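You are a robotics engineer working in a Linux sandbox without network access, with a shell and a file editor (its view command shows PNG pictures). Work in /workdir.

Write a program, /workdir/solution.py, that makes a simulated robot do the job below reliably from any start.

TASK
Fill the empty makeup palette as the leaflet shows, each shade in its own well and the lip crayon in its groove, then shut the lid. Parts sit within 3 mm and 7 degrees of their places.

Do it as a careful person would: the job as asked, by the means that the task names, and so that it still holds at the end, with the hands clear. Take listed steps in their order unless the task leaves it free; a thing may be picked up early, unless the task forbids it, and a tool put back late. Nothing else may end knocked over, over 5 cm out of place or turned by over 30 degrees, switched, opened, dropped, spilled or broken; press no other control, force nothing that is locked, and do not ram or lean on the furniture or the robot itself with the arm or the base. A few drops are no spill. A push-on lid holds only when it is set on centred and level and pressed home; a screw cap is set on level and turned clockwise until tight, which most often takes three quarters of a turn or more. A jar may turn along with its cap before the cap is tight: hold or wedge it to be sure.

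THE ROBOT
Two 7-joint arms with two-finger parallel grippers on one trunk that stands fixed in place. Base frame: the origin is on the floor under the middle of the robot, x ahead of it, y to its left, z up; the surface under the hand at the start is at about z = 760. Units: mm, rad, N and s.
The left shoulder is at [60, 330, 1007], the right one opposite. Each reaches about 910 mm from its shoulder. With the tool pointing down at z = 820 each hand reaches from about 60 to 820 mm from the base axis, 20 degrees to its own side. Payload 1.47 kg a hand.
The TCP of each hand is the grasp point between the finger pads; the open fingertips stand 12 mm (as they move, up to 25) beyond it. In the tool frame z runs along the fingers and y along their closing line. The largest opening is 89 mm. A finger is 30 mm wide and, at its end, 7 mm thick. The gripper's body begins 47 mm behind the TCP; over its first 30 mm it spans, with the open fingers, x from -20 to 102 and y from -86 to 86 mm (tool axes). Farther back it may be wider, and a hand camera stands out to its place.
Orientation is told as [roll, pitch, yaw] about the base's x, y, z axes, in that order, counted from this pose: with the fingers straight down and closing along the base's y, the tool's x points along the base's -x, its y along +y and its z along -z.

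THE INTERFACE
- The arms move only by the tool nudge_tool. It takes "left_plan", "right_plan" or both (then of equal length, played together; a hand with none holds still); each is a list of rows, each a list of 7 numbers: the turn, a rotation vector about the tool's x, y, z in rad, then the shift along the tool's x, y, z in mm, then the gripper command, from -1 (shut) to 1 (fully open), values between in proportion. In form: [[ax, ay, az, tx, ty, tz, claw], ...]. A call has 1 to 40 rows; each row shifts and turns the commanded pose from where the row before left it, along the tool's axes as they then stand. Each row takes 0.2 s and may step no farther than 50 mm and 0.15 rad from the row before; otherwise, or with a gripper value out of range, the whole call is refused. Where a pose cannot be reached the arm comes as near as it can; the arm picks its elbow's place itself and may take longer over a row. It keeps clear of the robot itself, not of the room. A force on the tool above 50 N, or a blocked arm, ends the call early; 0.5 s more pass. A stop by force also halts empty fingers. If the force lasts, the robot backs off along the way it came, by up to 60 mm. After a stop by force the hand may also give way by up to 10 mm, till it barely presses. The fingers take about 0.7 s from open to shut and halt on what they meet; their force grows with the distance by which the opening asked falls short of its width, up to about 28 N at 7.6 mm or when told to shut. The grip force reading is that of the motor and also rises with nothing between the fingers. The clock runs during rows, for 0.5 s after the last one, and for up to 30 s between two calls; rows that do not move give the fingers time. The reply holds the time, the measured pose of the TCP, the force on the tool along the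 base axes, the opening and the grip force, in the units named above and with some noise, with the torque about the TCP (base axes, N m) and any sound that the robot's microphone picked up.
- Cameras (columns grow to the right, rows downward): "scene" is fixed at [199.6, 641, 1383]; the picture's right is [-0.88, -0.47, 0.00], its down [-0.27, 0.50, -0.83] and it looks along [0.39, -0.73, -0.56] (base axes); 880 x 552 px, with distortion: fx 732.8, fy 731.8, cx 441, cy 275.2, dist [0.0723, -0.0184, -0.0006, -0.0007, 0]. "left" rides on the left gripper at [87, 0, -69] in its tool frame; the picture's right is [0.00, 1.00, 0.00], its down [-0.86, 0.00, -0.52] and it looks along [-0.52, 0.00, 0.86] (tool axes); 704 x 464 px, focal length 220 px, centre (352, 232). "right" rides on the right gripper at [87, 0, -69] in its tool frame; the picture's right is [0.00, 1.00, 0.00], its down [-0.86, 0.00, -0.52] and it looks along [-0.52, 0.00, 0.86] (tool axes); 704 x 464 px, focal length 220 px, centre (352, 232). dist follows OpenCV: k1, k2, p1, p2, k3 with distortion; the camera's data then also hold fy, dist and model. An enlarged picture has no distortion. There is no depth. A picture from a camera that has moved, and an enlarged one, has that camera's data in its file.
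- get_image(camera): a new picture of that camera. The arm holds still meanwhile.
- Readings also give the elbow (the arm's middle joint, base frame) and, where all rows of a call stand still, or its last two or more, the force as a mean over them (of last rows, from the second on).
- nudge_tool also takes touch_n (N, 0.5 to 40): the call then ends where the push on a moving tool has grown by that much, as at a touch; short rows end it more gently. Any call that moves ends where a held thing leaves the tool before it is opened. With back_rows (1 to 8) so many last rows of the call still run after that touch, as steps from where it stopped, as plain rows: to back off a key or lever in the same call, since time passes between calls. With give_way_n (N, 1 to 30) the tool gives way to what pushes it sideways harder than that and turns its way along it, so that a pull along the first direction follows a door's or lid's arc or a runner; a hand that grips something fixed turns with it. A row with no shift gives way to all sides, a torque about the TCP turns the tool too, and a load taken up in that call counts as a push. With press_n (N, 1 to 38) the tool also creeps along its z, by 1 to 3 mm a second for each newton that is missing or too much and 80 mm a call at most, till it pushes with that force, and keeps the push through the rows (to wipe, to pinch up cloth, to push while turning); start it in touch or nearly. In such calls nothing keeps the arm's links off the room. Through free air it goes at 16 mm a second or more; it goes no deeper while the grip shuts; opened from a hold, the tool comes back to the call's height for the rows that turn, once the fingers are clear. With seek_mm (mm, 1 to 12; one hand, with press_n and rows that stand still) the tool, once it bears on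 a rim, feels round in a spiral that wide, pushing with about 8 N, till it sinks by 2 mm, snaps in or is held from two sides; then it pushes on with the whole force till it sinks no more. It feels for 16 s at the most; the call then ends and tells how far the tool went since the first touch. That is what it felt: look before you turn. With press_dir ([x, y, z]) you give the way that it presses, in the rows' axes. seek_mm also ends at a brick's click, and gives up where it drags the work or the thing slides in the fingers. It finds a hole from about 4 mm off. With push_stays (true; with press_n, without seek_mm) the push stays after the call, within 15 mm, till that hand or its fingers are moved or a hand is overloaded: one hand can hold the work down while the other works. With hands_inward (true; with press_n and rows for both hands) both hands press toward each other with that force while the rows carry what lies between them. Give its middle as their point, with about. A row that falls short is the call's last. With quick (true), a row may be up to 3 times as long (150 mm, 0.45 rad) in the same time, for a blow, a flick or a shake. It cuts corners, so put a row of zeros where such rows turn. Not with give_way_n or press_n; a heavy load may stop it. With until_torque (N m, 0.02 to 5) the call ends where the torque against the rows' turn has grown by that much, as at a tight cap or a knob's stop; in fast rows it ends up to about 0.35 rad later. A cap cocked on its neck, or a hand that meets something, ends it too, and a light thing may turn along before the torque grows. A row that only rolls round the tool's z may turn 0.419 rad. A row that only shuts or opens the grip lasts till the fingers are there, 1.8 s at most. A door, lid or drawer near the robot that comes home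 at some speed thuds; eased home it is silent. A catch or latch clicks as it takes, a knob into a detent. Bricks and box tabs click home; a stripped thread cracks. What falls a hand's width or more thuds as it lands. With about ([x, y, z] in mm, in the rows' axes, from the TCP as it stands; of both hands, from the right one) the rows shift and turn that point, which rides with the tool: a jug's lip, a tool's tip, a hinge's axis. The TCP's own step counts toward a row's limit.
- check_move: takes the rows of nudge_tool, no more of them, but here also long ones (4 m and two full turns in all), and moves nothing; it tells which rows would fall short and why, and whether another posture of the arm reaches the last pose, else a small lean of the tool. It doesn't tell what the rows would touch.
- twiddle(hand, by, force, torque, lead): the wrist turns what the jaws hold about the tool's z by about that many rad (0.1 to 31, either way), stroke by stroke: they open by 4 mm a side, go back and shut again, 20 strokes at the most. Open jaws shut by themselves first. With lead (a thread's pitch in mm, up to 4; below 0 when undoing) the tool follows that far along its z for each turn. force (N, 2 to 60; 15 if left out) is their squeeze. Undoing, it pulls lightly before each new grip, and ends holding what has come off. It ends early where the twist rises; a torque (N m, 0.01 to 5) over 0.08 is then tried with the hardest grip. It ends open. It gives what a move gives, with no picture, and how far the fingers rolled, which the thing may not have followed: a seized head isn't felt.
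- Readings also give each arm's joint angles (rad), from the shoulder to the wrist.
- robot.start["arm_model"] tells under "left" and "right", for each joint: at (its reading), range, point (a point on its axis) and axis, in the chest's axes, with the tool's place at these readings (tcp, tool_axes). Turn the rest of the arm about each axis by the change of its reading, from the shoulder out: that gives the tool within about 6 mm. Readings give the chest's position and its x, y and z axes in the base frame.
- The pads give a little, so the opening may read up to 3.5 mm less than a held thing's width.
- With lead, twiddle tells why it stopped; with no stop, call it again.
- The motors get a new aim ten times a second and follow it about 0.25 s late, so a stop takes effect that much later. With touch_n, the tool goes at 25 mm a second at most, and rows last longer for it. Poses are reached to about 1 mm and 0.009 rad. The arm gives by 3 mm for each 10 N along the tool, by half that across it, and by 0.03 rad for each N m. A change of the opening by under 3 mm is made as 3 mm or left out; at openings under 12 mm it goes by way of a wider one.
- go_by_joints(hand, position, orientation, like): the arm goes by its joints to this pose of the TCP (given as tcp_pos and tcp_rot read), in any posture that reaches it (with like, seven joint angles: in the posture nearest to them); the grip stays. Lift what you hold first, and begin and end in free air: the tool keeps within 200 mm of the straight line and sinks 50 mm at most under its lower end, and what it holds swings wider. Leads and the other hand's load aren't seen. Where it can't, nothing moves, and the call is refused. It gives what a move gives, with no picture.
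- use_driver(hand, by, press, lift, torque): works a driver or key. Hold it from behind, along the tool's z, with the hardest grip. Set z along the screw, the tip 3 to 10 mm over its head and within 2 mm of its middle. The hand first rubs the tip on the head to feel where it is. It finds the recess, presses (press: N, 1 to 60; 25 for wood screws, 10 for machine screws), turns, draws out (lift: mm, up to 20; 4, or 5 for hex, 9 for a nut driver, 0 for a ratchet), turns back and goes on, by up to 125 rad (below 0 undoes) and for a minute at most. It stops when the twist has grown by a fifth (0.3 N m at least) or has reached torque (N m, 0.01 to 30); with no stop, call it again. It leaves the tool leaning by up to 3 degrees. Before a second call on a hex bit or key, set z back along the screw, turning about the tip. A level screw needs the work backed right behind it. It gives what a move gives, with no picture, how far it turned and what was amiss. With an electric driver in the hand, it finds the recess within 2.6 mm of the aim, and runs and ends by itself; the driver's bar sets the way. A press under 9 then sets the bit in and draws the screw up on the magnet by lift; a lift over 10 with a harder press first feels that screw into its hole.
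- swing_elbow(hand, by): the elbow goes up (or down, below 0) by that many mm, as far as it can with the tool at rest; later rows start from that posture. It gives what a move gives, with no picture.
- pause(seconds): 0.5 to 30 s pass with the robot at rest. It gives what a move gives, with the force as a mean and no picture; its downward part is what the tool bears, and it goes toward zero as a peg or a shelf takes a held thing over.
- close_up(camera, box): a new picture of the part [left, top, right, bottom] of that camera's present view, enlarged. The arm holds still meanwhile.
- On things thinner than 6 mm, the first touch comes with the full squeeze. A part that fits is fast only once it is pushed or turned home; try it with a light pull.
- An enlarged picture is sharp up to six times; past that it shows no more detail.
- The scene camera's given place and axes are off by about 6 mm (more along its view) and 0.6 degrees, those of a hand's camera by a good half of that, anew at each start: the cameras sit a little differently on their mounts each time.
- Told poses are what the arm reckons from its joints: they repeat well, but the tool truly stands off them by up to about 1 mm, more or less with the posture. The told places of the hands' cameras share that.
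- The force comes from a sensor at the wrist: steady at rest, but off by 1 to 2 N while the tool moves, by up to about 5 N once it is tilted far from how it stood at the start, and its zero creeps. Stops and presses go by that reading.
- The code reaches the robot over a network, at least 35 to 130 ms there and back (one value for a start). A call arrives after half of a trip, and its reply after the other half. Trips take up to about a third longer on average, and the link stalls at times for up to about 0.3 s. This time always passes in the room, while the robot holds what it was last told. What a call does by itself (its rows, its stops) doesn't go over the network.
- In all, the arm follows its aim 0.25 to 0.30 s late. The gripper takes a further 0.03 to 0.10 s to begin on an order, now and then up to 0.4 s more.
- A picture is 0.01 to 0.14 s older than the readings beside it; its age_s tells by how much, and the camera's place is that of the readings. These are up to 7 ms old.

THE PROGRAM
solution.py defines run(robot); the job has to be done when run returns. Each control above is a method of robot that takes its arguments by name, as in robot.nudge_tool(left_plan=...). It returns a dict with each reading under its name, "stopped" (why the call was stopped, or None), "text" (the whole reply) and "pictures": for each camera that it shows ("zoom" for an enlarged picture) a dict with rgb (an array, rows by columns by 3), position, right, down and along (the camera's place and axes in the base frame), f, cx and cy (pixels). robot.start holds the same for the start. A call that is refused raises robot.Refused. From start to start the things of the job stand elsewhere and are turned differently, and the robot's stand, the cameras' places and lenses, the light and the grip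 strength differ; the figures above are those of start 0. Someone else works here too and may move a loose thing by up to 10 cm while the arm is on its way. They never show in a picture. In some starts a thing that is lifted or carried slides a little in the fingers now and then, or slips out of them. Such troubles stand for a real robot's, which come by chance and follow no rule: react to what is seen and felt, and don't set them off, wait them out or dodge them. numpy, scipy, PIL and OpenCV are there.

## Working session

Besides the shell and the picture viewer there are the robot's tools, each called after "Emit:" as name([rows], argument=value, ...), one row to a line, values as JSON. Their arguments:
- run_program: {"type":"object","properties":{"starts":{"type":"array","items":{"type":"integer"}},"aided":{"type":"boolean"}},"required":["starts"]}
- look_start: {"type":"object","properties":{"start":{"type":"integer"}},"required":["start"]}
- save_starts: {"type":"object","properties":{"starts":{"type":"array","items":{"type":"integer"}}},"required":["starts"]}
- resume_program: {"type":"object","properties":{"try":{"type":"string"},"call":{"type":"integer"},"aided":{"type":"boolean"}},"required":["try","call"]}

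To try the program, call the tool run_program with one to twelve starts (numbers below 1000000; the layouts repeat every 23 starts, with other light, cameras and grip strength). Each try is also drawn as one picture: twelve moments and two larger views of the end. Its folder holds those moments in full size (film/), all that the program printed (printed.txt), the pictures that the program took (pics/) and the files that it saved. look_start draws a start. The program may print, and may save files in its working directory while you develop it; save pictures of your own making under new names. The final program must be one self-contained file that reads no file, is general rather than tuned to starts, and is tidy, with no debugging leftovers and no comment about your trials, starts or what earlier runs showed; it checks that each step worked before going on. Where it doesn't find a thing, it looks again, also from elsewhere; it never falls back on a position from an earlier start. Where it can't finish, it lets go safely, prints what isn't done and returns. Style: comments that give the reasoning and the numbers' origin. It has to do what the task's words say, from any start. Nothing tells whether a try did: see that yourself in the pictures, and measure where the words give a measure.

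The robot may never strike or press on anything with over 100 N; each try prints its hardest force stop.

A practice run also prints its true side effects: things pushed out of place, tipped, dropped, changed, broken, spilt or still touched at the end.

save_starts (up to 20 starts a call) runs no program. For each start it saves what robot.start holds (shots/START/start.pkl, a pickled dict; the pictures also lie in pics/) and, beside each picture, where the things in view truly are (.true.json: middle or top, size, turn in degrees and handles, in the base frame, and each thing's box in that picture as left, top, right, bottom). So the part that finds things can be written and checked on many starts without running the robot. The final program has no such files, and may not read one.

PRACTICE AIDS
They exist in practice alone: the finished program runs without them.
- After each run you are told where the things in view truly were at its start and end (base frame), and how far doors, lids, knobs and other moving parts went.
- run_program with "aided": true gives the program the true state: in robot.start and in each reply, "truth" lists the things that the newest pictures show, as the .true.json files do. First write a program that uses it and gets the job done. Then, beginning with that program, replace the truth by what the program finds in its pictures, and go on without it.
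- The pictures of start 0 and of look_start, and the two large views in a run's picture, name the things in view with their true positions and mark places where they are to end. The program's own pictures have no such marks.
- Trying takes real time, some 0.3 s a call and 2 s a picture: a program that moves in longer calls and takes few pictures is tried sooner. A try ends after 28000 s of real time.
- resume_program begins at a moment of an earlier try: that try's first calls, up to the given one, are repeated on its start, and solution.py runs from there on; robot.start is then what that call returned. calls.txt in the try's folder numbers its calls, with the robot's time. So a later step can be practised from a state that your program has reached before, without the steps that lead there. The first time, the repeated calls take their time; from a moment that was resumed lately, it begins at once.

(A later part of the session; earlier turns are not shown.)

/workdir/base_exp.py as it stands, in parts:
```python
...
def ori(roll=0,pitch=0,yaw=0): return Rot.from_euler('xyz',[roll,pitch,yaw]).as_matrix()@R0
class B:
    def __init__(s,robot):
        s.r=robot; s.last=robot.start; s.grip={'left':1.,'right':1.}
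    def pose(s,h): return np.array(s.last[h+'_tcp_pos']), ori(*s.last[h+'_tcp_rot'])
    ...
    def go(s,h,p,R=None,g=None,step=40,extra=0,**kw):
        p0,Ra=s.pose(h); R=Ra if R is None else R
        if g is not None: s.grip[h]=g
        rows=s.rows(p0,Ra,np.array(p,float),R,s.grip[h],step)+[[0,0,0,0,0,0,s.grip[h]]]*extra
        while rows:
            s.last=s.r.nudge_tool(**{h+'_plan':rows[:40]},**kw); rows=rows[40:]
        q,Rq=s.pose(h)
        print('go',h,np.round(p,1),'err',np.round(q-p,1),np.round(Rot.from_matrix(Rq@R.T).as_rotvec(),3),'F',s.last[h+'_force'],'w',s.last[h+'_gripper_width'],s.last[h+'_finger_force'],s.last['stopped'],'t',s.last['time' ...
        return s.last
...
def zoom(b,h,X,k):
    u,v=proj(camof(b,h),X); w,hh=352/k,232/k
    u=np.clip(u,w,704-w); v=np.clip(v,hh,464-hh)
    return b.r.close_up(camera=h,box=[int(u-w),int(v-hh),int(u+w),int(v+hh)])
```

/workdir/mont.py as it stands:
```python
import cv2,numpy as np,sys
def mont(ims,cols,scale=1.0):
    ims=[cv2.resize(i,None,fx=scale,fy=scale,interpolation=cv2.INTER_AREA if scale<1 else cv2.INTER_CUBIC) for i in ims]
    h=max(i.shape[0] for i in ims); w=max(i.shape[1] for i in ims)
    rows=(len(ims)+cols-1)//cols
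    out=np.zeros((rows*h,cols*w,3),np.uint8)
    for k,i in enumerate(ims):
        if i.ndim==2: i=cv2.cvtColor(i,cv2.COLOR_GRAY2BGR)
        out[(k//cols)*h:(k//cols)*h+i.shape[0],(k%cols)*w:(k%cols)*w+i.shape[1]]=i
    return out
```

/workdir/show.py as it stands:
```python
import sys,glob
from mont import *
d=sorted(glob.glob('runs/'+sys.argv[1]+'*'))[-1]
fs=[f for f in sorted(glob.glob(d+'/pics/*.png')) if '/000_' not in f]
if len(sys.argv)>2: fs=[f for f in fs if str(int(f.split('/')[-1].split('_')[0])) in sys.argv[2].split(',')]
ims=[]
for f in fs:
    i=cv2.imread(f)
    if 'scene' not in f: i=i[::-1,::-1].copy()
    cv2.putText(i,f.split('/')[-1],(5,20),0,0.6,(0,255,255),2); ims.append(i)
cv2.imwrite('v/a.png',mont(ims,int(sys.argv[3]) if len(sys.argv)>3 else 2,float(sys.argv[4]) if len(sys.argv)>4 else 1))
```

Emit:
run_program(starts=[0])

```text
start 0: the program ran to its end; ended at 32 s after 23 calls; force stops 0; side effects: none; picture: runs/005_start0/film.png
truly, at the start (base frame, mm): refill case middle [637.0, -20.0, 773.0], turned -90.0 degrees; eyeshadow refill middle [731.0, -293.0, 773.0], turned -73.0 degrees; eyeshadow refill middle [468.0, 165.0, 773.0], turned 78.0 degrees; eyeshadow refill middle [528.0, -147.0, 773.0], turned 82.0 degrees; eyeshadow refill middle [474.0, 98.0, 773.0], turned 76.0 degrees; eyeshadow refill middle [538.0, 15.0, 773.0], turned -64.0 degrees; eyeshadow refill middle [570.0, 242.0, 773.0], turned 41.0 degrees; eyeshadow refill middle [668.0, 156.0, 773.0], turned -16.0 degrees; eyeshadow refill middle [721.0, -218.0, 773.0], turned -157.0 degrees; blush refill middle [664.0, 268.0, 769.0], turned -123.0 degrees; blush refill middle [458.0, -115.0, 771.0], turned -6.0 degrees; lip crayon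 middle [534.0, -250.0, 773.0], turned -24.0 degrees; project board middle [602.0, -20.0, 765.0], turned -90.0 degrees; refill case lid middle [746.0, -20.0, 833.0], turned to 120.0 degrees (shut 0.0, open 120.0)
truly, at the end (base frame, mm): refill case middle [637.0, -20.0, 773.0], turned -90.0 degrees; eyeshadow refill middle [731.0, -293.0, 773.0], turned -73.0 degrees; eyeshadow refill middle [468.0, 165.0, 773.0], turned 78.0 degrees; eyeshadow refill middle [528.0, -147.0, 773.0], turned 82.0 degrees; eyeshadow refill middle [474.0, 98.0, 773.0], turned 76.0 degrees; eyeshadow refill middle [538.0, 15.0, 773.0], turned -64.0 degrees; eyeshadow refill middle [570.0, 242.0, 773.0], turned 41.0 degrees; eyeshadow refill middle [668.0, 156.0, 773.0], turned -16.0 degrees; eyeshadow refill middle [721.0, -218.0, 773.0], turned -157.0 degrees; blush refill middle [664.0, 268.0, 769.0], turned -123.0 degrees; blush refill middle [458.0, -115.0, 771.0], turned -6.0 degrees; lip crayon middle [534.0, -250.0, 773.0], turned -24.0 degrees; project board middle [602.0, -20.0, 765.0], turned -90.0 degrees; refill case lid middle [746.0, -20.0, 833.0], turned to 120.0 degrees (shut 0.0, open 120.0); palette leaflet middle [850.0, 55.0, 893.0], turned -90.0 degrees; bangle middle [643.0, 413.0, 765.0], turned -77.0 degrees
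truly, parts that move: refill case lid turns from 0 (shut) to 120 (open) degrees: 120 at the start, 120 to 120 on the way, 120 at the end; mirror light knob turns from 0 (shut) to 120 (open) degrees: 0 at the start, 0 to 0 on the way, 0 at the end
go left [ 400  400 1100] err [-0.1  0.6  0.4] [-0.004  0.    -0.002] F [0.2, -0.1, 0.1] w 89.0 0.0 None t 1.8 []
go right [620 -20 900] err [ 0.1  0.3 -1.1] [-0.001  0.    -0.002] F [-0.2, -0.3, -0.1] w 89.0 0.0 None t 4.3 []
go right [640 -20 960] err [-0.5 -0.6  0.6] [-0.001  0.    -0.002] F [0.1, -0.1, -0.1] w 89.0 0.0 None t 5.7 []
go right [600 -80 870] err [ 0.7 -0.2  1. ] [0.003 0.    0.004] F [0.0, 0.0, 0.2] w 89.0 0.0 None t 7.9 []
go right [620 -80 900] err [ 0.2  0.8 -0.5] [ 0.    -0.002  0.001] F [0.1, -0.4, 0.0] w 89.0 0.0 None t 10.3 []
go right [560 -20 830] err [-0.1 -0.3  0.7] [-0.     0.004  0.004] F [0.2, -0.3, -0.1] w 89.0 0.1 None t 14.0 []
go right [ 620 -130  930] err [-0.3 -0.7  0.1] [ 0.     0.    -0.006] F [0.0, -0.3, 0.1] w 89.0 0.1 None t 17.6 []
go right [ 600 -150  900] err [0.3 0.1 0.5] [ 0.001 -0.004  0.006] F [-0.3, -0.1, 0.3] w 89.0 0.1 None t 21.6 []
go right [520 120 950] err [ 1.2  0.  -1.1] [-0.004  0.005 -0.006] F [0.1, -0.3, 0.5] w 30.7 0.1 None t 23.9 []
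go left [ 300  450 1100] err [ 0.2 -0.8  0.6] [0.002 0.    0.002] F [0.1, 0.0, -0.3] w 89.0 0.0 None t 26.0 []
go right [520 120 900] err [0.  0.2 0.5] [ 0.001  0.003 -0.001] F [0.0, -0.3, -0.2] w 30.7 0.1 None t 28.7 []
go right [520 120 900] err [0.7 0.3 0.8] [ 0.    -0.004 -0.   ] F [0.3, 0.1, 0.6] w 30.7 0.0 None t 32.1 []
```

```bash
cd /workdir; ls runs/005_start0/pics | grep png | tr '\n' ' '; python3 - <<'E'
from mont import *
import glob
fs=sorted(glob.glob('runs/005_start0/pics/*scene.png'))[1:]
cv2.imwrite('v/a.png',mont([cv2.imread(f)[:420,200:800] for f in fs],3))
E
```

```text
000_left.png 000_right.png 000_scene.png 003_zoom.png 006_zoom.png 008_zoom.png 010_zoom.png 013_zoom.png 015_zoom.png 018_zoom.png 021_left.png 022_scene.png 024_scene.png 026_scene.png 
```

View /workdir/v/a.png

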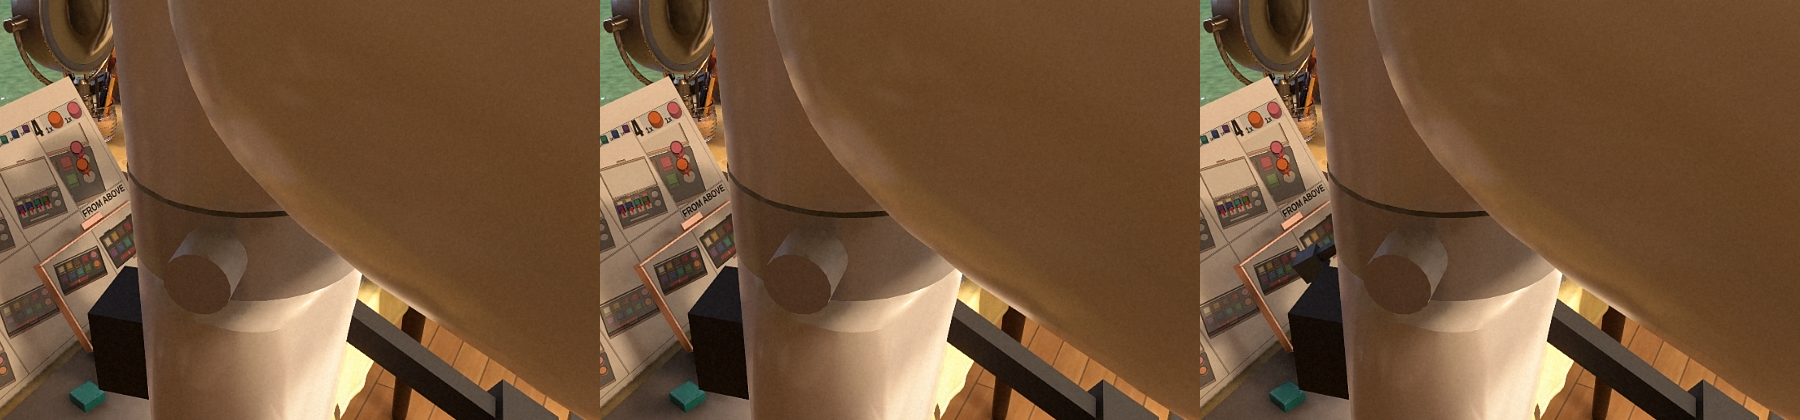

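```bash
cd /workdir; cat > dev.py <<'E'
import json,glob,cv2,numpy as np
from mont import mont
def load(f):
    j=json.load(open(f[:-4]+'.json')); p={k:(np.array(v,float) if isinstance(v,list) else v) for k,v in j.items()}
    p['rgb']=cv2.imread(f)[:,:,::-1].copy(); return p
def proj(p,X):
    d=np.asarray(X,float)-p['position']
    z=d@p['along']; return np.stack([p['cx']+p['f']*(d@p['right'])/z,p['cy']+p['f']*(d@p['down'])/z],-1)
def ortho(p,x0,x1,y0,y1,z,res):
    xs=np.arange(x1,x0,-res); ys=np.arange(y1,y0,-res)
    X=np.stack([*np.meshgrid(xs,ys,indexing='ij'),np.full((len(xs),len(ys)),z)],-1)
    uv=(proj(p,X)-0.5).astype(np.float32)
    return cv2.remap(p['rgb'],uv[...,0],uv[...,1],cv2.INTER_LINEAR)
def save(im,f='v/a.png'): cv2.imwrite(f,im[:,:,::-1] if im.ndim==3 else im)
E
python3 - <<'E'
from dev import *
fs=sorted(glob.glob('runs/005_start0/pics/*zoom.png'))
ims=[]
for f in [fs[0],fs[3]]:
    o=ortho(load(f),637-75,637+85,-20-125,-20+125,780,0.2)
    for x in range(-70,81,10):
        r=int((85-x)/0.2); cv2.line(o,(0,r),(15,r),(255,255,0)); cv2.putText(o,str(x),(16,r+4),0,0.4,(255,255,0))
    for y in range(-120,121,10):
        c=int((125-y)/0.2); cv2.line(o,(c,0),(c,15),(255,255,0)); cv2.putText(o,str(y),(c-10,28),0,0.4,(255,255,0))
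    ims.append(o)
save(mont(ims,1))
E
```

```text
(no output)
```

View /workdir/v/a.png

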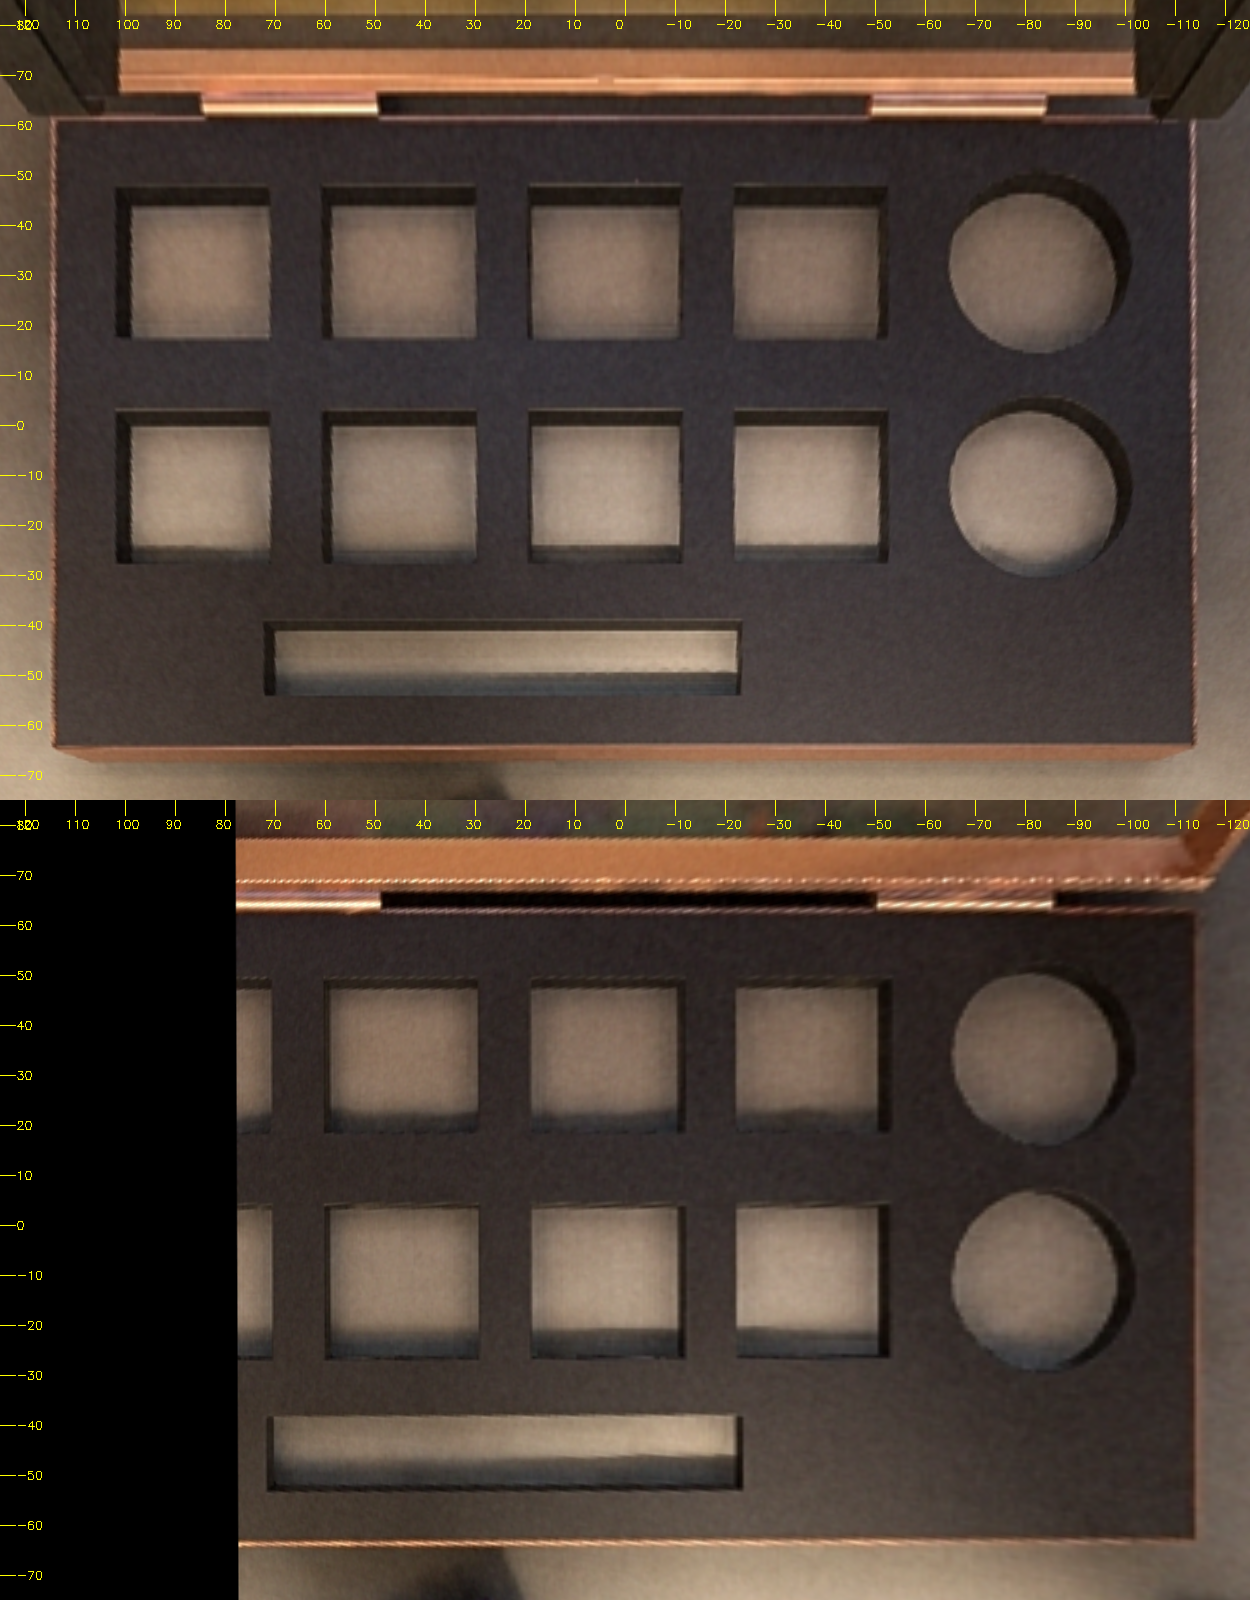

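```bash
cd /workdir; cat > geofit.py <<'E'
from dev import *
from scipy.optimize import least_squares
from scipy.ndimage import map_coordinates
from scipy.spatial.transform import Rotation as Rot
fs=sorted(glob.glob('runs/005_start0/pics/*zoom.png'))
P=[load(f) for f in fs]
for p in P: p['L']=cv2.GaussianBlur(np.log(p['rgb'].astype(np.float32).mean(2)+10),(0,0),0.8)
names='w0 w1 w2 t0 t1 t2 x y yaw half rad depth v0 pitch vr ub uf ug vg gl gw'.split()
x0=np.array([0,0,0,0,0,-3,637,-20,0,15.6,18.6,6,88,42,-84.5,34,-12,-46,25,48.1,7.6],float)
def cam(p,x):
    R=np.column_stack([p['right'],p['down'],p['along']]); return p['position']+R@x[3:6],R@Rot.from_rotvec(x[:3]).as_matrix()
def pr(p,x,X):
    c,R=cam(p,x); d=(X-c)@R; return d[:,:2]/d[:,2:]*p['f']+[p['cx']-.5,p['cy']-.5]
def model(x):
    g=dict(zip(names,x)); pts=[];ns=[];floor=[]
    def rect(cu,cv,a,b,inner=1,n=7):
        for s in(-1,1):
            for t in np.linspace(-.6,.6,n) if inner>0 else np.linspace(-.9,.9,n):
                if inner>0 or s<0: pts.append([cu+s*a,cv+t*b]);ns.append([-s*inner,0]);floor.append(inner>0)
                pts.append([cu+t*a,cv+s*b]);ns.append([0,-s*inner]);floor.append(inner>0)
    for u in(g['ub'],g['uf']):
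        for k in range(4): rect(u,g['v0']-k*g['pitch'],g['half'],g['half'])
        for a in np.arange(0,6.28,.2):
            d=np.array([np.cos(a),np.sin(a)]); pts.append([u,g['vr']]+g['rad']*d);ns.append(-d);floor.append(True)
    rect(g['ug'],g['vg'],g['gw'],g['gl'],n=12)
    rect(0,0,63.5,115.5,-1,25)
    Rz=Rot.from_euler('z',g['yaw']).as_matrix()
    pts=np.c_[pts,np.zeros(len(pts))]@Rz.T+[g['x'],g['y'],780]; ns=np.c_[ns,np.zeros(len(ns))]@Rz.T
    return pts,ns,np.array(floor),g['depth']
x=x0.copy()
for it,w in enumerate([2.5,2,1.5,1,.8,.8,.6,.6]):
    obs=[]
    for p in P:
        X,N,fl,dp=model(x); c,_=cam(p,x)
        low=fl&(((c-X)*N).sum(1)>0); X=X-np.outer(low,[0,0,dp])
        a=pr(p,x,X); t=pr(p,x,X+np.cross(N,[0,0,1]))-a; n=np.c_[-t[:,1],t[:,0]]; n/=np.linalg.norm(n,axis=1)[:,None]
        s=((pr(p,x,X+N)-a)*n).sum(1); n*=np.sign(s)[:,None]; s=abs(s)
        o=np.linspace(-1,1,41)[None]*(w*s)[:,None]
        f=lambda o:map_coordinates(p['L'],[a[:,1:]+o*n[:,1:],a[:,:1]+o*n[:,:1]],order=1,cval=np.nan)
        gr=f(o+.7)-f(o-.7); ok=~np.isnan(gr).any(1); gr=np.nan_to_num(gr); k=gr.argmax(1); i=np.arange(len(k))
        ok&=(gr[i,k]>.08)&(k>0)&(k<40)
        obs.append((ok,low,a+o[i,k][:,None]*n,n,s))
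    free=np.arange(9) if it<3 else np.arange(len(x))
    def res(z,sep=False):
        y=x.copy(); y[free]=z; X,N,fl,dp=model(y); r=[]
        for p,(ok,low,q,n,s) in zip(P,obs): r.append((((pr(p,y,X-np.outer(low,[0,0,dp]))-q)*n).sum(1)/s)[ok])
        return r if sep else np.concatenate(r)
    r=least_squares(res,x[free],loss='cauchy',f_scale=.3,x_scale='jac'); x[free]=r.x
    print([(len(a),round(np.median(abs(a)),2)) for a in res(r.x,1)])
print(dict(zip(names,np.round(x,4).tolist())))
E
python3 geofit.py
```

```text
[(383, np.float64(0.22)), (378, np.float64(0.21)), (380, np.float64(0.21)), (328, np.float64(0.23)), (266, np.float64(0.49)), (250, np.float64(0.19)), (375, np.float64(0.31))]
[(399, np.float64(0.21)), (396, np.float64(0.21)), (394, np.float64(0.22)), (334, np.float64(0.25)), (284, np.float64(0.43)), (249, np.float64(0.19)), (376, np.float64(0.32))]
[(400, np.float64(0.22)), (395, np.float64(0.23)), (398, np.float64(0.22)), (332, np.float64(0.24)), (265, np.float64(0.37)), (248, np.float64(0.22)), (377, np.float64(0.32))]
[(386, np.float64(0.11)), (357, np.float64(0.12)), (374, np.float64(0.11)), (303, np.float64(0.12)), (213, np.float64(0.28)), (233, np.float64(0.13)), (359, np.float64(0.17))]
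[(391, np.float64(0.14)), (375, np.float64(0.12)), (395, np.float64(0.1)), (326, np.float64(0.11)), (254, np.float64(0.25)), (239, np.float64(0.13)), (375, np.float64(0.18))]
[(389, np.float64(0.12)), (371, np.float64(0.12)), (391, np.float64(0.08)), (326, np.float64(0.11)), (260, np.float64(0.24)), (240, np.float64(0.12)), (369, np.float64(0.17))]
[(377, np.float64(0.11)), (348, np.float64(0.11)), (371, np.float64(0.08)), (321, np.float64(0.11)), (238, np.float64(0.19)), (235, np.float64(0.13)), (357, np.float64(0.15))]
[(365, np.float64(0.1)), (348, np.float64(0.1)), (372, np.float64(0.09)), (321, np.float64(0.11)), (252, np.float64(0.18)), (236, np.float64(0.14)), (342, np.float64(0.14))]
{'w0': -0.0029, 'w1': -0.0052, 'w2': -0.001, 't0': 0.8166, 't1': 0.8914, 't2': -4.1216, 'x': 636.6444, 'y': -20.8388, 'yaw': 0.0013, 'half': 15.4931, 'rad': 18.4393, 'depth': 5.1691, 'v0': 88.628, 'pitch': 41.9699, 'vr': -84.3642, 'ub': 35.2225, 'uf': -10.8212, 'ug': -45.833, 'vg': 25.7276, 'gl': 48.4247, 'gw': 7.4962}
```

```bash
cd /workdir; cat base_exp.py > solution.py; cat >> solution.py <<'E'
def run(robot):
    b=B(robot)
    b.go('left',[400,330,1100],ori())
    yaw=np.radians(-8)
    b.go('right',[528,-147,830],ori(0,0,yaw),g=0.1)
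    b.go('right',[528,-147,780-7+24.6],ori(0,0,yaw),touch_n=6)
    b.go('right',[528,-147,780-7+24.6],ori(0,0,yaw),g=-1,extra=3)
    zoom(b,'right',[528,-147,773],3)
    b.go('right',[528,-147,840],ori(0,0,yaw))
    zoom(b,'right',[528,-147,773+42],3)
    T=np.array([672,-16,774+7+24.6+9.])
    b.go('right',T+[0,0,25],ori())
    b.go('right',T,ori())
    zoom(b,'right',[672,-16,785],2)
    print('small steps')
    for d in [(0,0,0),(0,0,0),(.3,0,0),(.3,0,0),(.3,0,0),(.3,0,0),(0,.3,0),(0,.3,0),(0,.3,0),(0,.3,0),(-1,0,0),(0,-1,0),(0,0,.5),(0,0,.5),(0,0,-1)]:
        p,_=b.pose('right')
        b.last=robot.nudge_tool(right_plan=[[0,0,0,*d,-1]])
        print(d,np.round(b.pose('right')[0]-p,1),b.last['right_tcp_pos'],b.last['right_tcp_rot'],b.last['right_joint angles'])
    for i in range(4): b.go('right',T,ori())
    r=b.go('right',T-[0,0,12],ori(),step=1,touch_n=4)
    print(r['text'])
    zoom(b,'right',[672,-16,785],2)
    p,R=b.pose('right')
    b.go('right',p,R,g=-0.2,extra=2)
    zoom(b,'right',[672,-16,785],2)
    b.go('right',p+[0,0,50],R)
    zoom(b,'right',[672,-16,785],2.5)
    # is the case loose: push its side
    b.go('right',[600,-165,850],ori(),g=-1)
    b.go('right',[600,-165,772+25],ori())
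    r=b.go('right',[600,-138,772+25],ori(),step=2,touch_n=15)
    b.go('right',[600,-165,772+25],ori())
    b.go('right',[600,-165,870],ori())
    r=robot.get_image(camera='right')
E
```

```text
(no output)
```

Emit:
run_program(starts=[0])

```text
start 0: the program ran to its end; ended at 43 s after 41 calls; force stops 0; side effects: none; picture: runs/006_start0/film.png
truly, at the start (base frame, mm): refill case middle [637.0, -20.0, 773.0], turned -90.0 degrees; eyeshadow refill middle [731.0, -293.0, 773.0], turned -73.0 degrees; eyeshadow refill middle [468.0, 165.0, 773.0], turned 78.0 degrees; eyeshadow refill middle [528.0, -147.0, 773.0], turned 82.0 degrees; eyeshadow refill middle [474.0, 98.0, 773.0], turned 76.0 degrees; eyeshadow refill middle [538.0, 15.0, 773.0], turned -64.0 degrees; eyeshadow refill middle [570.0, 242.0, 773.0], turned 41.0 degrees; eyeshadow refill middle [668.0, 156.0, 773.0], turned -16.0 degrees; eyeshadow refill middle [721.0, -218.0, 773.0], turned -157.0 degrees; blush refill middle [664.0, 268.0, 769.0], turned -123.0 degrees; blush refill middle [458.0, -115.0, 771.0], turned -6.0 degrees; lip crayon middle [534.0, -250.0, 773.0], turned -24.0 degrees; project board middle [602.0, -20.0, 765.0], turned -90.0 degrees; refill case lid middle [746.0, -20.0, 833.0], turned to 120.0 degrees (shut 0.0, open 120.0)
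truly, at the end (base frame, mm): refill case middle [637.0, -20.0, 773.0], turned -90.0 degrees; eyeshadow refill middle [731.0, -293.0, 772.0], turned -73.0 degrees; eyeshadow refill middle [468.0, 165.0, 773.0], turned 78.0 degrees; eyeshadow refill middle [673.0, -15.0, 781.0], turned 90.0 degrees; eyeshadow refill middle [474.0, 98.0, 773.0], turned 76.0 degrees; eyeshadow refill middle [538.0, 15.0, 773.0], turned -64.0 degrees; eyeshadow refill middle [570.0, 242.0, 773.0], turned 41.0 degrees; eyeshadow refill middle [668.0, 156.0, 773.0], turned -16.0 degrees; eyeshadow refill middle [721.0, -218.0, 773.0], turned -157.0 degrees; blush refill middle [664.0, 268.0, 769.0], turned -123.0 degrees; blush refill middle [458.0, -115.0, 771.0], turned -6.0 degrees; lip crayon middle [534.0, -250.0, 773.0], turned -24.0 degrees; project board middle [602.0, -20.0, 765.0], turned -90.0 degrees; refill case lid middle [746.0, -20.0, 833.0], turned to 120.0 degrees (shut 0.0, open 120.0); palette leaflet middle [850.0, 55.0, 893.0], turned -90.0 degrees; paper tissue middle [867.0, -367.0, 762.0], its own corners [[809.0, -302.0, 762.0], [781.0, -391.0, 760.0], [924.0, -436.0, 760.0], [952.0, -340.0, 760.0]], 99% lying open
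truly, parts that move: refill case lid turns from 0 (shut) to 120 (open) degrees: 120 at the start, 120 to 120 on the way, 120 at the end; mirror light knob turns from 0 (shut) to 120 (open) degrees: 0 at the start, 0 to 0 on the way, 0 at the end
) [0.  0.1 0. ] [671.6, -15.5, 814.0] [0.005, -0.002, 0.004] [0.771, 1.019, -0.557, 1.049, 0.51, 1.194, -2.889]
(0, 0, 0.5) [ 0.   0.3 -0.9] [671.6, -15.2, 813.1] [0.005, -0.002, 0.004] [0.771, 1.021, -0.557, 1.049, 0.51, 1.192, -2.889]
(0, 0, -1) [ 0.  -0.2  0.9] [671.6, -15.4, 814.0] [0.005, -0.002, 0.004] [0.771, 1.019, -0.557, 1.049, 0.508, 1.194, -2.889]
go right [672.  -16.  814.6] err [-0.2 -0.3  0.4] [ 0.005 -0.002  0.004] F [0.0, -0.1, -0.1] w 30.1 27.7 None t 25.3 []
go right [672.  -16.  814.6] err [ 0.1 -0.3 -0.9] [-0.007  0.002 -0.005] F [-0.1, -0.3, 0.3] w 30.1 27.6 None t 26.1 []
go right [672.  -16.  814.6] err [ 0.3 -0.1  0.7] [ 0.005 -0.002  0.003] F [0.0, -0.4, -0.2] w 30.1 28.2 None t 27.0 []
go right [672.  -16.  814.6] err [ 0.2 -0.2  0. ] [-0.005  0.002 -0.003] F [0.0, -0.4, -0.3] w 30.1 28.0 None t 27.8 []
go right [672.  -16.  802.6] err [0.4 0.5 3.1] [0. 0. 0.] F [-0.8, -1.2, 3.8] w 30.1 28.2 None t 31.1 []
time: 31.1
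left_tcp_pos: [399.1, 330.3, 1100.2]
left_tcp_rot: [-0.002, 0.0, -0.002]
left_force: [0.0, 0.0, -0.1]
left_moment: [0.02, 0.01, 0.0]
left_gripper_width: 89.0
left_finger_force: 0.1
left_joint angles: [0.97, -0.649, -0.663, 2.08, -0.38, 1.599, -2.74]
left_elbow: [5.0, 467.1, 1264.8]
right_tcp_pos: [672.4, -15.5, 805.7]
right_tcp_rot: [0.0, 0.0, 0.0]
right_force: [-0.8, -1.2, 3.8]
right_moment: [0.06, 0.12, 0.03]
right_gripper_width: 30.1
right_finger_force: 28.2
right_joint angles: [0.764, 1.037, -0.546, 1.038, 0.503, 1.189, -2.88]
right_elbow: [277.0, -159.2, 1117.9]
right joints allow a turn about the tool's z of: [6.109, -0.175]
chest position: [-0.1, -0.1, 1007.0]
chest axes: [[1.0, 0.0, 0.0001], [0.0, 1.0, 0.0], [-0.0001, 0.0, 1.0]]
go right [672.4 -15.5 805.7] err [-0.6  0.1 -1.5] [0. 0. 0.] F [1.4, 0.3, 2.8] w 35.8 0.0 None t 32.7 []
go right [672.4 -15.5 855.7] err [-0.6 -0.3 -2. ] [ 0.     0.002 -0.002] F [0.2, -0.1, -0.4] w 35.8 0.1 None t 33.9 []
go right [ 600 -165  850] err [ 1.2 -0.1  0.3] [ 0.005 -0.004  0.002] F [0.4, 0.1, 0.4] w 0.0 23.0 None t 35.6 []
go right [ 600 -165  797] err [0.6 0.  0.9] [ 0.004 -0.002  0.002] F [0.1, -0.2, 0.7] w 0.0 22.6 None t 36.7 []
go right [ 600 -138  797] err [ 0.4 -4.2 -0.5] [-0.012  0.003 -0.005] F [-1.8, -5.4, 3.6] w 0.0 22.2 None t 40.2 []
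go right [ 600 -165  797] err [-0.9  2.9 -1. ] [ 0.002 -0.002  0.   ] F [-0.1, -0.6, -0.1] w 0.0 22.8 None t 41.2 []
go right [ 600 -165  870] err [0.1 0.3 0.2] [ 0.002 -0.002  0.   ] F [0.2, -0.4, 0.2] w 0.0 23.1 None t 42.4 []
```

```bash
cd /workdir; python3 show.py ''
```

```text
(no output)
```

View /workdir/v/a.png

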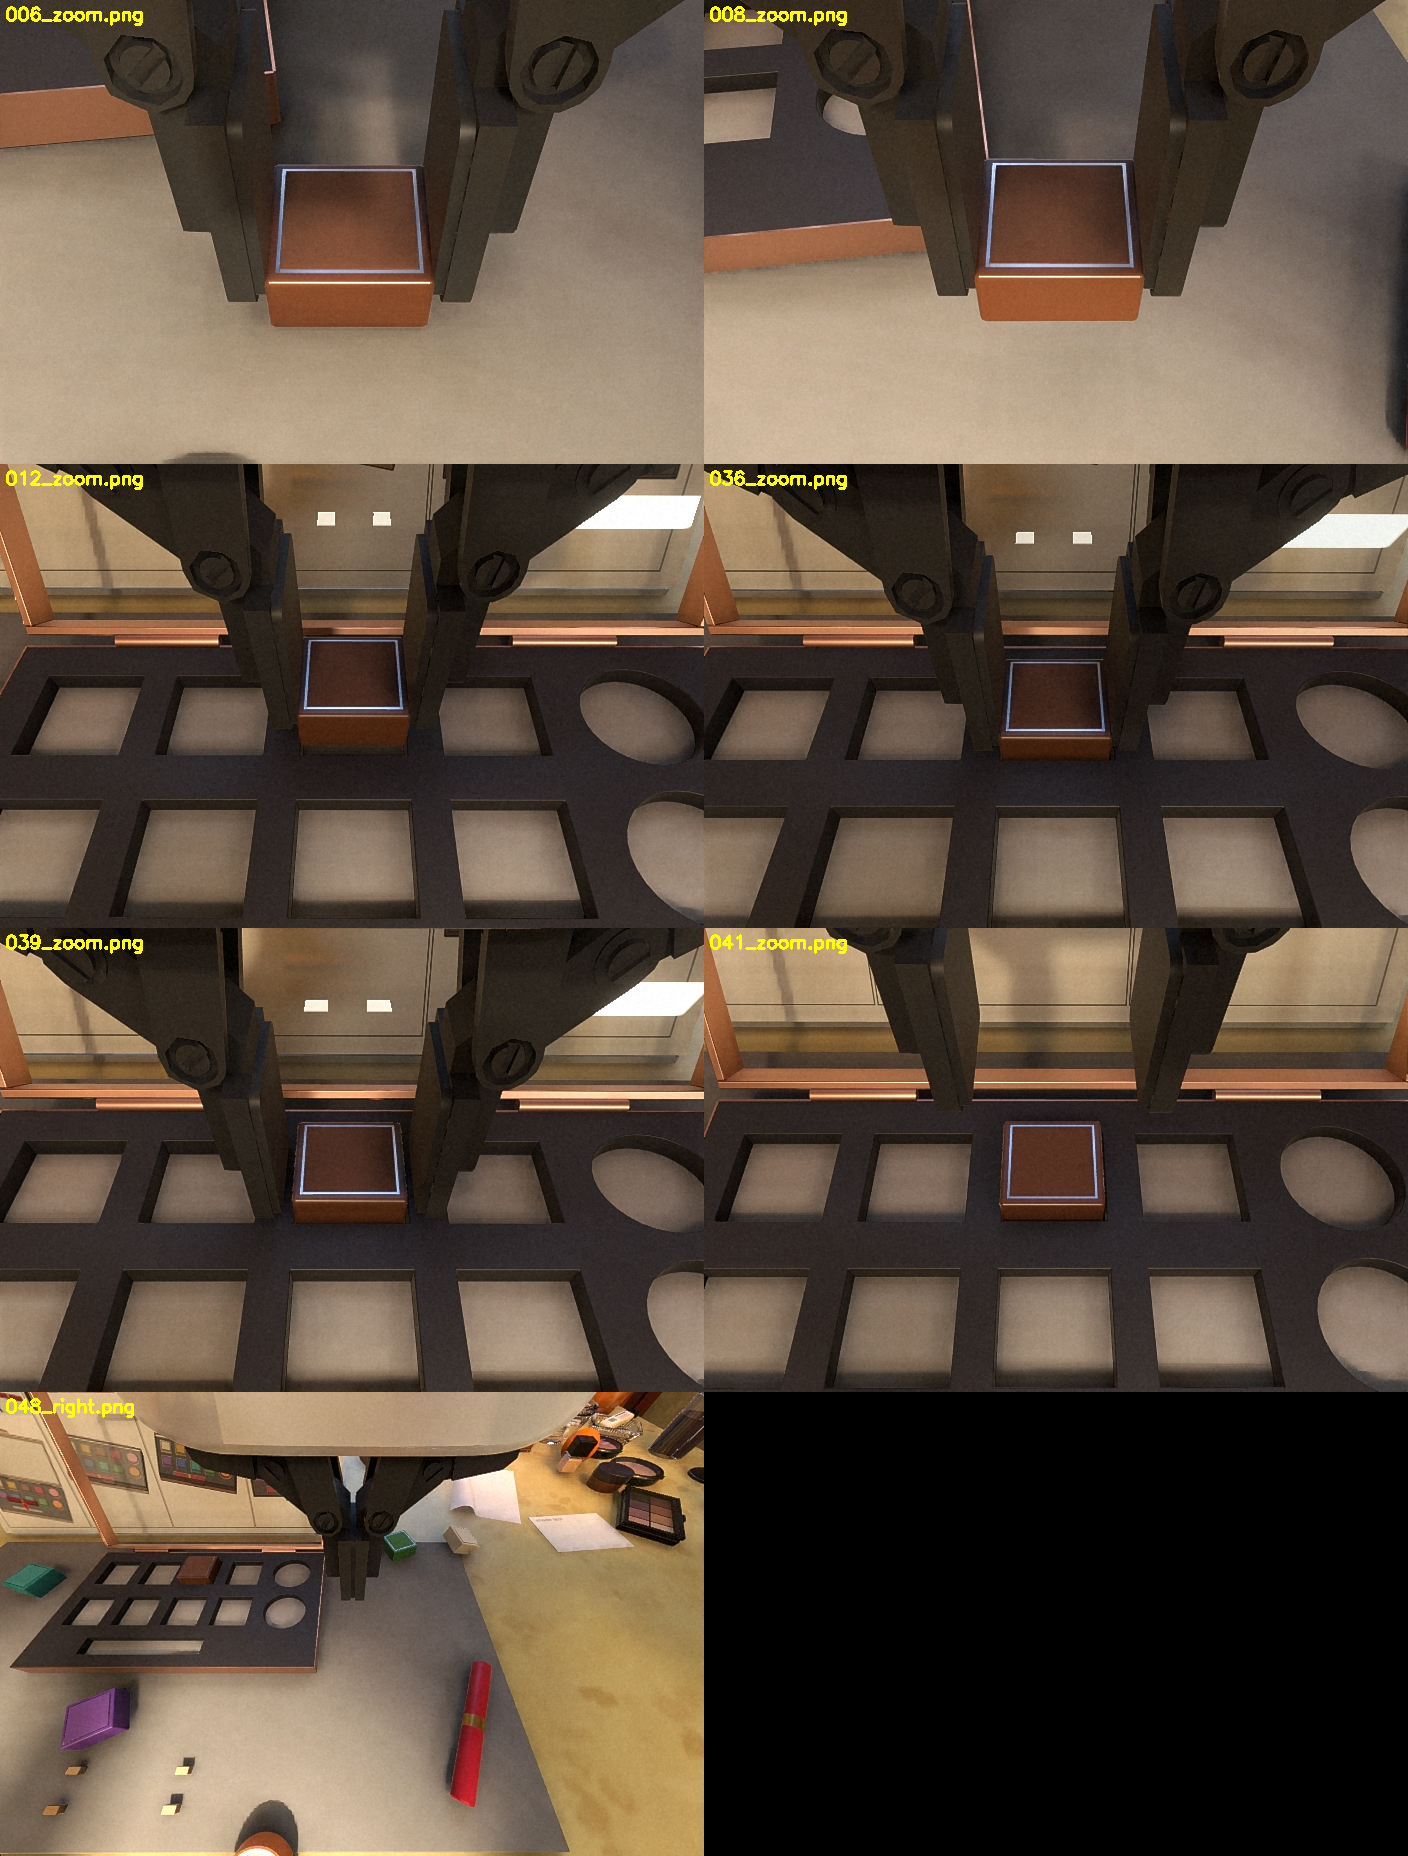

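```bash
cd /workdir; head -24 runs/006_start0/printed.txt | cut -c1-170
```

```text
go left [ 400  330 1100] err [0.3 0.7 0.1] [-0.002  0.    -0.002] F [0.0, 0.0, -0.1] w 89.0 0.0 None t 1.6 []
go right [ 528 -147  830] err [-0.4  0.2  0.5] [-0.001 -0.002 -0.003] F [0.3, -0.2, 0.1] w 48.6 0.0 None t 3.8 []
go right [ 528.  -147.   797.6] err [ 0.3 -0.1 -1. ] [0.002 0.002 0.004] F [0.0, -0.1, 0.0] w 48.6 0.0 None t 5.8 []
go right [ 528.  -147.   797.6] err [-0.6  0.6  0.2] [0.    0.003 0.002] F [0.1, 0.3, 0.1] w 30.1 27.8 None t 7.2 []
go right [ 528 -147  840] err [ 0.3 -0.8  0.1] [0.    0.003 0.002] F [-0.3, 0.0, -0.6] w 30.1 27.6 None t 8.4 []
go right [672.  -16.  839.6] err [ 0.8 -0.1  0.8] [-0.007 -0.002 -0.007] F [0.0, -0.3, -0.1] w 30.1 27.7 None t 10.2 []
go right [672.  -16.  814.6] err [-0.2 -0.3 -0.1] [ 0.005 -0.003  0.004] F [0.1, -0.3, -0.1] w 30.1 27.5 None t 11.5 []
small steps
(0, 0, 0) [ 0.1  0.3 -0.3] [671.9, -16.0, 814.2] [0.005, -0.002, 0.004] [0.754, 1.009, -0.522, 1.051, 0.476, 1.185, -2.878]
(0, 0, 0) [0. 0. 0.] [671.9, -16.0, 814.2] [0.005, -0.002, 0.004] [0.754, 1.009, -0.522, 1.051, 0.476, 1.185, -2.878]
(0.3, 0, 0) [0. 0. 0.] [671.9, -16.0, 814.2] [0.005, -0.002, 0.004] [0.754, 1.009, -0.522, 1.051, 0.476, 1.185, -2.878]
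(0.3, 0, 0) [0.1 0.  0. ] [672.0, -16.0, 814.2] [0.005, -0.002, 0.004] [0.754, 1.009, -0.522, 1.051, 0.476, 1.185, -2.878]
(0.3, 0, 0) [-1.2  0.2  0.6] [670.8, -15.8, 814.8] [0.005, -0.002, 0.004] [0.775, 1.014, -0.559, 1.056, 0.51, 1.192, -2.89]
(0.3, 0, 0) [-0.1  0.2 -0.3] [670.7, -15.6, 814.5] [0.005, -0.002, 0.004] [0.775, 1.016, -0.559, 1.056, 0.51, 1.192, -2.89]
(0, 0.3, 0) [0.  0.  0.1] [670.7, -15.6, 814.6] [0.005, -0.002, 0.004] [0.775, 1.016, -0.559, 1.056, 0.51, 1.192, -2.89]
(0, 0.3, 0) [0. 0. 0.] [670.7, -15.6, 814.6] [0.005, -0.002, 0.004] [0.775, 1.016, -0.559, 1.056, 0.51, 1.192, -2.89]
(0, 0.3, 0) [-0.6  0.9 -0.4] [670.1, -14.7, 814.2] [0.005, -0.002, 0.004] [0.777, 1.014, -0.559, 1.058, 0.51, 1.19, -2.889]
(0, 0.3, 0) [ 0.1 -0.2  0.2] [670.2, -14.9, 814.4] [0.005, -0.002, 0.004] [0.777, 1.014, -0.559, 1.058, 0.51, 1.19, -2.889]
(-1, 0, 0) [ 0.9  0.6 -0.2] [671.1, -14.3, 814.2] [0.005, -0.002, 0.004] [0.773, 1.019, -0.557, 1.049, 0.51, 1.194, -2.887]
(0, -1, 0) [ 0.5 -1.3 -0.2] [671.6, -15.6, 814.0] [0.005, -0.002, 0.004] [0.771, 1.019, -0.557, 1.049, 0.51, 1.194, -2.889]
(0, 0, 0.5) [0.  0.1 0. ] [671.6, -15.5, 814.0] [0.005, -0.002, 0.004] [0.771, 1.019, -0.557, 1.049, 0.51, 1.194, -2.889]
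(0, 0, 0.5) [ 0.   0.3 -0.9] [671.6, -15.2, 813.1] [0.005, -0.002, 0.004] [0.771, 1.021, -0.557, 1.049, 0.51, 1.192, -2.889]
(0, 0, -1) [ 0.  -0.2  0.9] [671.6, -15.4, 814.0] [0.005, -0.002, 0.004] [0.771, 1.019, -0.557, 1.049, 0.508, 1.194, -2.889]
go right [672.  -16.  814.6] err [-0.2 -0.3  0.4] [ 0.005 -0.002  0.004] F [0.0, -0.1, -0.1] w 30.1 27.7 None t 25.3 []
```

```bash
cd /workdir; python3 - <<'E'
s=open('base_exp.py').read()
s=s.replace("s.grip={'left':1.,'right':1.}","s.grip={'left':1.,'right':1.}; s.cmd={h:s.pose(h) for h in s.grip}")
s=s.replace("p0,Ra=s.pose(h); R=Ra if","p0,Ra=s.cmd[h]; R=Ra if")
s=s.replace("        q,Rq=s.pose(h)\n","        q,Rq=s.pose(h); s.cmd[h]=(np.array(p,float),R) if np.linalg.norm(q-p)<5 and not s.last['stopped'] else (q,Rq)\n        ex=[l for l in s.last['text'].split('\\n') if not l.startswith(('left','right','chest','time'))]\n")
s=s.replace("'t',s.last['time'],list(s.last.get('pictures',{})))","ex)")
open('base_exp.py','w').write(s)
E
cat base_exp.py > solution.py; cat >> solution.py <<'E'
def lid(robot):
    r=robot.get_image(camera='scene')
    print('   LID',[(t.get('now'),t['centre'],t.get('handles')) for t in r['truth'] if 'case' in t['name']])
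def run(robot):
    b=B(robot)
    b.go('left',[330,150,1000],ori(0,0,0),g=-0.25)
    # right camera looks at the left hand from the side
    Rl=Rot.from_euler('x',0.9).as_matrix()@ori(0,0,1.5708-2*np.pi)
    b.go('right',[400,-200,1000],ori(0,0,0))
    b.go('right',[400,-200,1000],ori(0,0,-2.4))
    b.go('right',[360,-130,1080],ori(0,0,-4.712))
    b.go('right',[330,-130,1060],Rl)
    robot.close_up(camera='right',box=[152,60,552,324])
    b.go('left',[330,150,1000],ori(0,0,1.5708),g=-0.25)
    robot.close_up(camera='right',box=[152,60,552,324])
    b.go('left',[250,200,1100],ori(0,0,0))
    b.go('right',[400,-200,1000],ori(0,0,-4.712))
    b.go('right',[700,-200,950],ori(0,0,-4.712),g=1)
    b.go('right',[720,-180,900],Rot.from_euler('x',0.5).as_matrix()@ori(0,0,-4.712))
    zoom(b,'right',[740,-100,830],1.8)
    b.go('right',[500,-200,1000],ori(0,0,-4.712))
    b.go('right',[500,-200,1000],ori(0,0,-2.4))
    b.go('right',[500,-200,1000],ori(0,0,0))
    b.go('right',[720,-20,950],ori(0,-0.5,0))
    zoom(b,'right',[781,-20,892],3)
    b.go('right',[760,-20,930],ori(0,-0.5,0),g=0.5)
    def tab(a,r=136.5): a=np.radians(a+4.9); return np.array([703-r*np.cos(a),-20,780+r*np.sin(a)])
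    R=ori(0,-0.5,0)
    b.go('right',tab(120)-R[:,2]*14,R,touch_n=5)
    b.go('right',tab(120)-R[:,2]*14,R,g=-1,extra=3)
    robot.close_up(camera='right',box=[176,116,528,348])
    for a in (110,100): b.go('right',tab(a)-R[:,2]*14,R,step=5)
    lid(robot)
    b.go('right',tab(100)-R[:,2]*14,R,g=0.5,extra=3); lid(robot)
    b.go('right',tab(100)-R[:,2]*14,R,g=-1,extra=3)
    for a in (90,80,70,60): b.go('right',tab(a)-R[:,2]*14,R,step=5)
    lid(robot)
    b.go('right',tab(60)-R[:,2]*14,R,g=0.5,extra=5); lid(robot)
E
```

```text
(no output)
```

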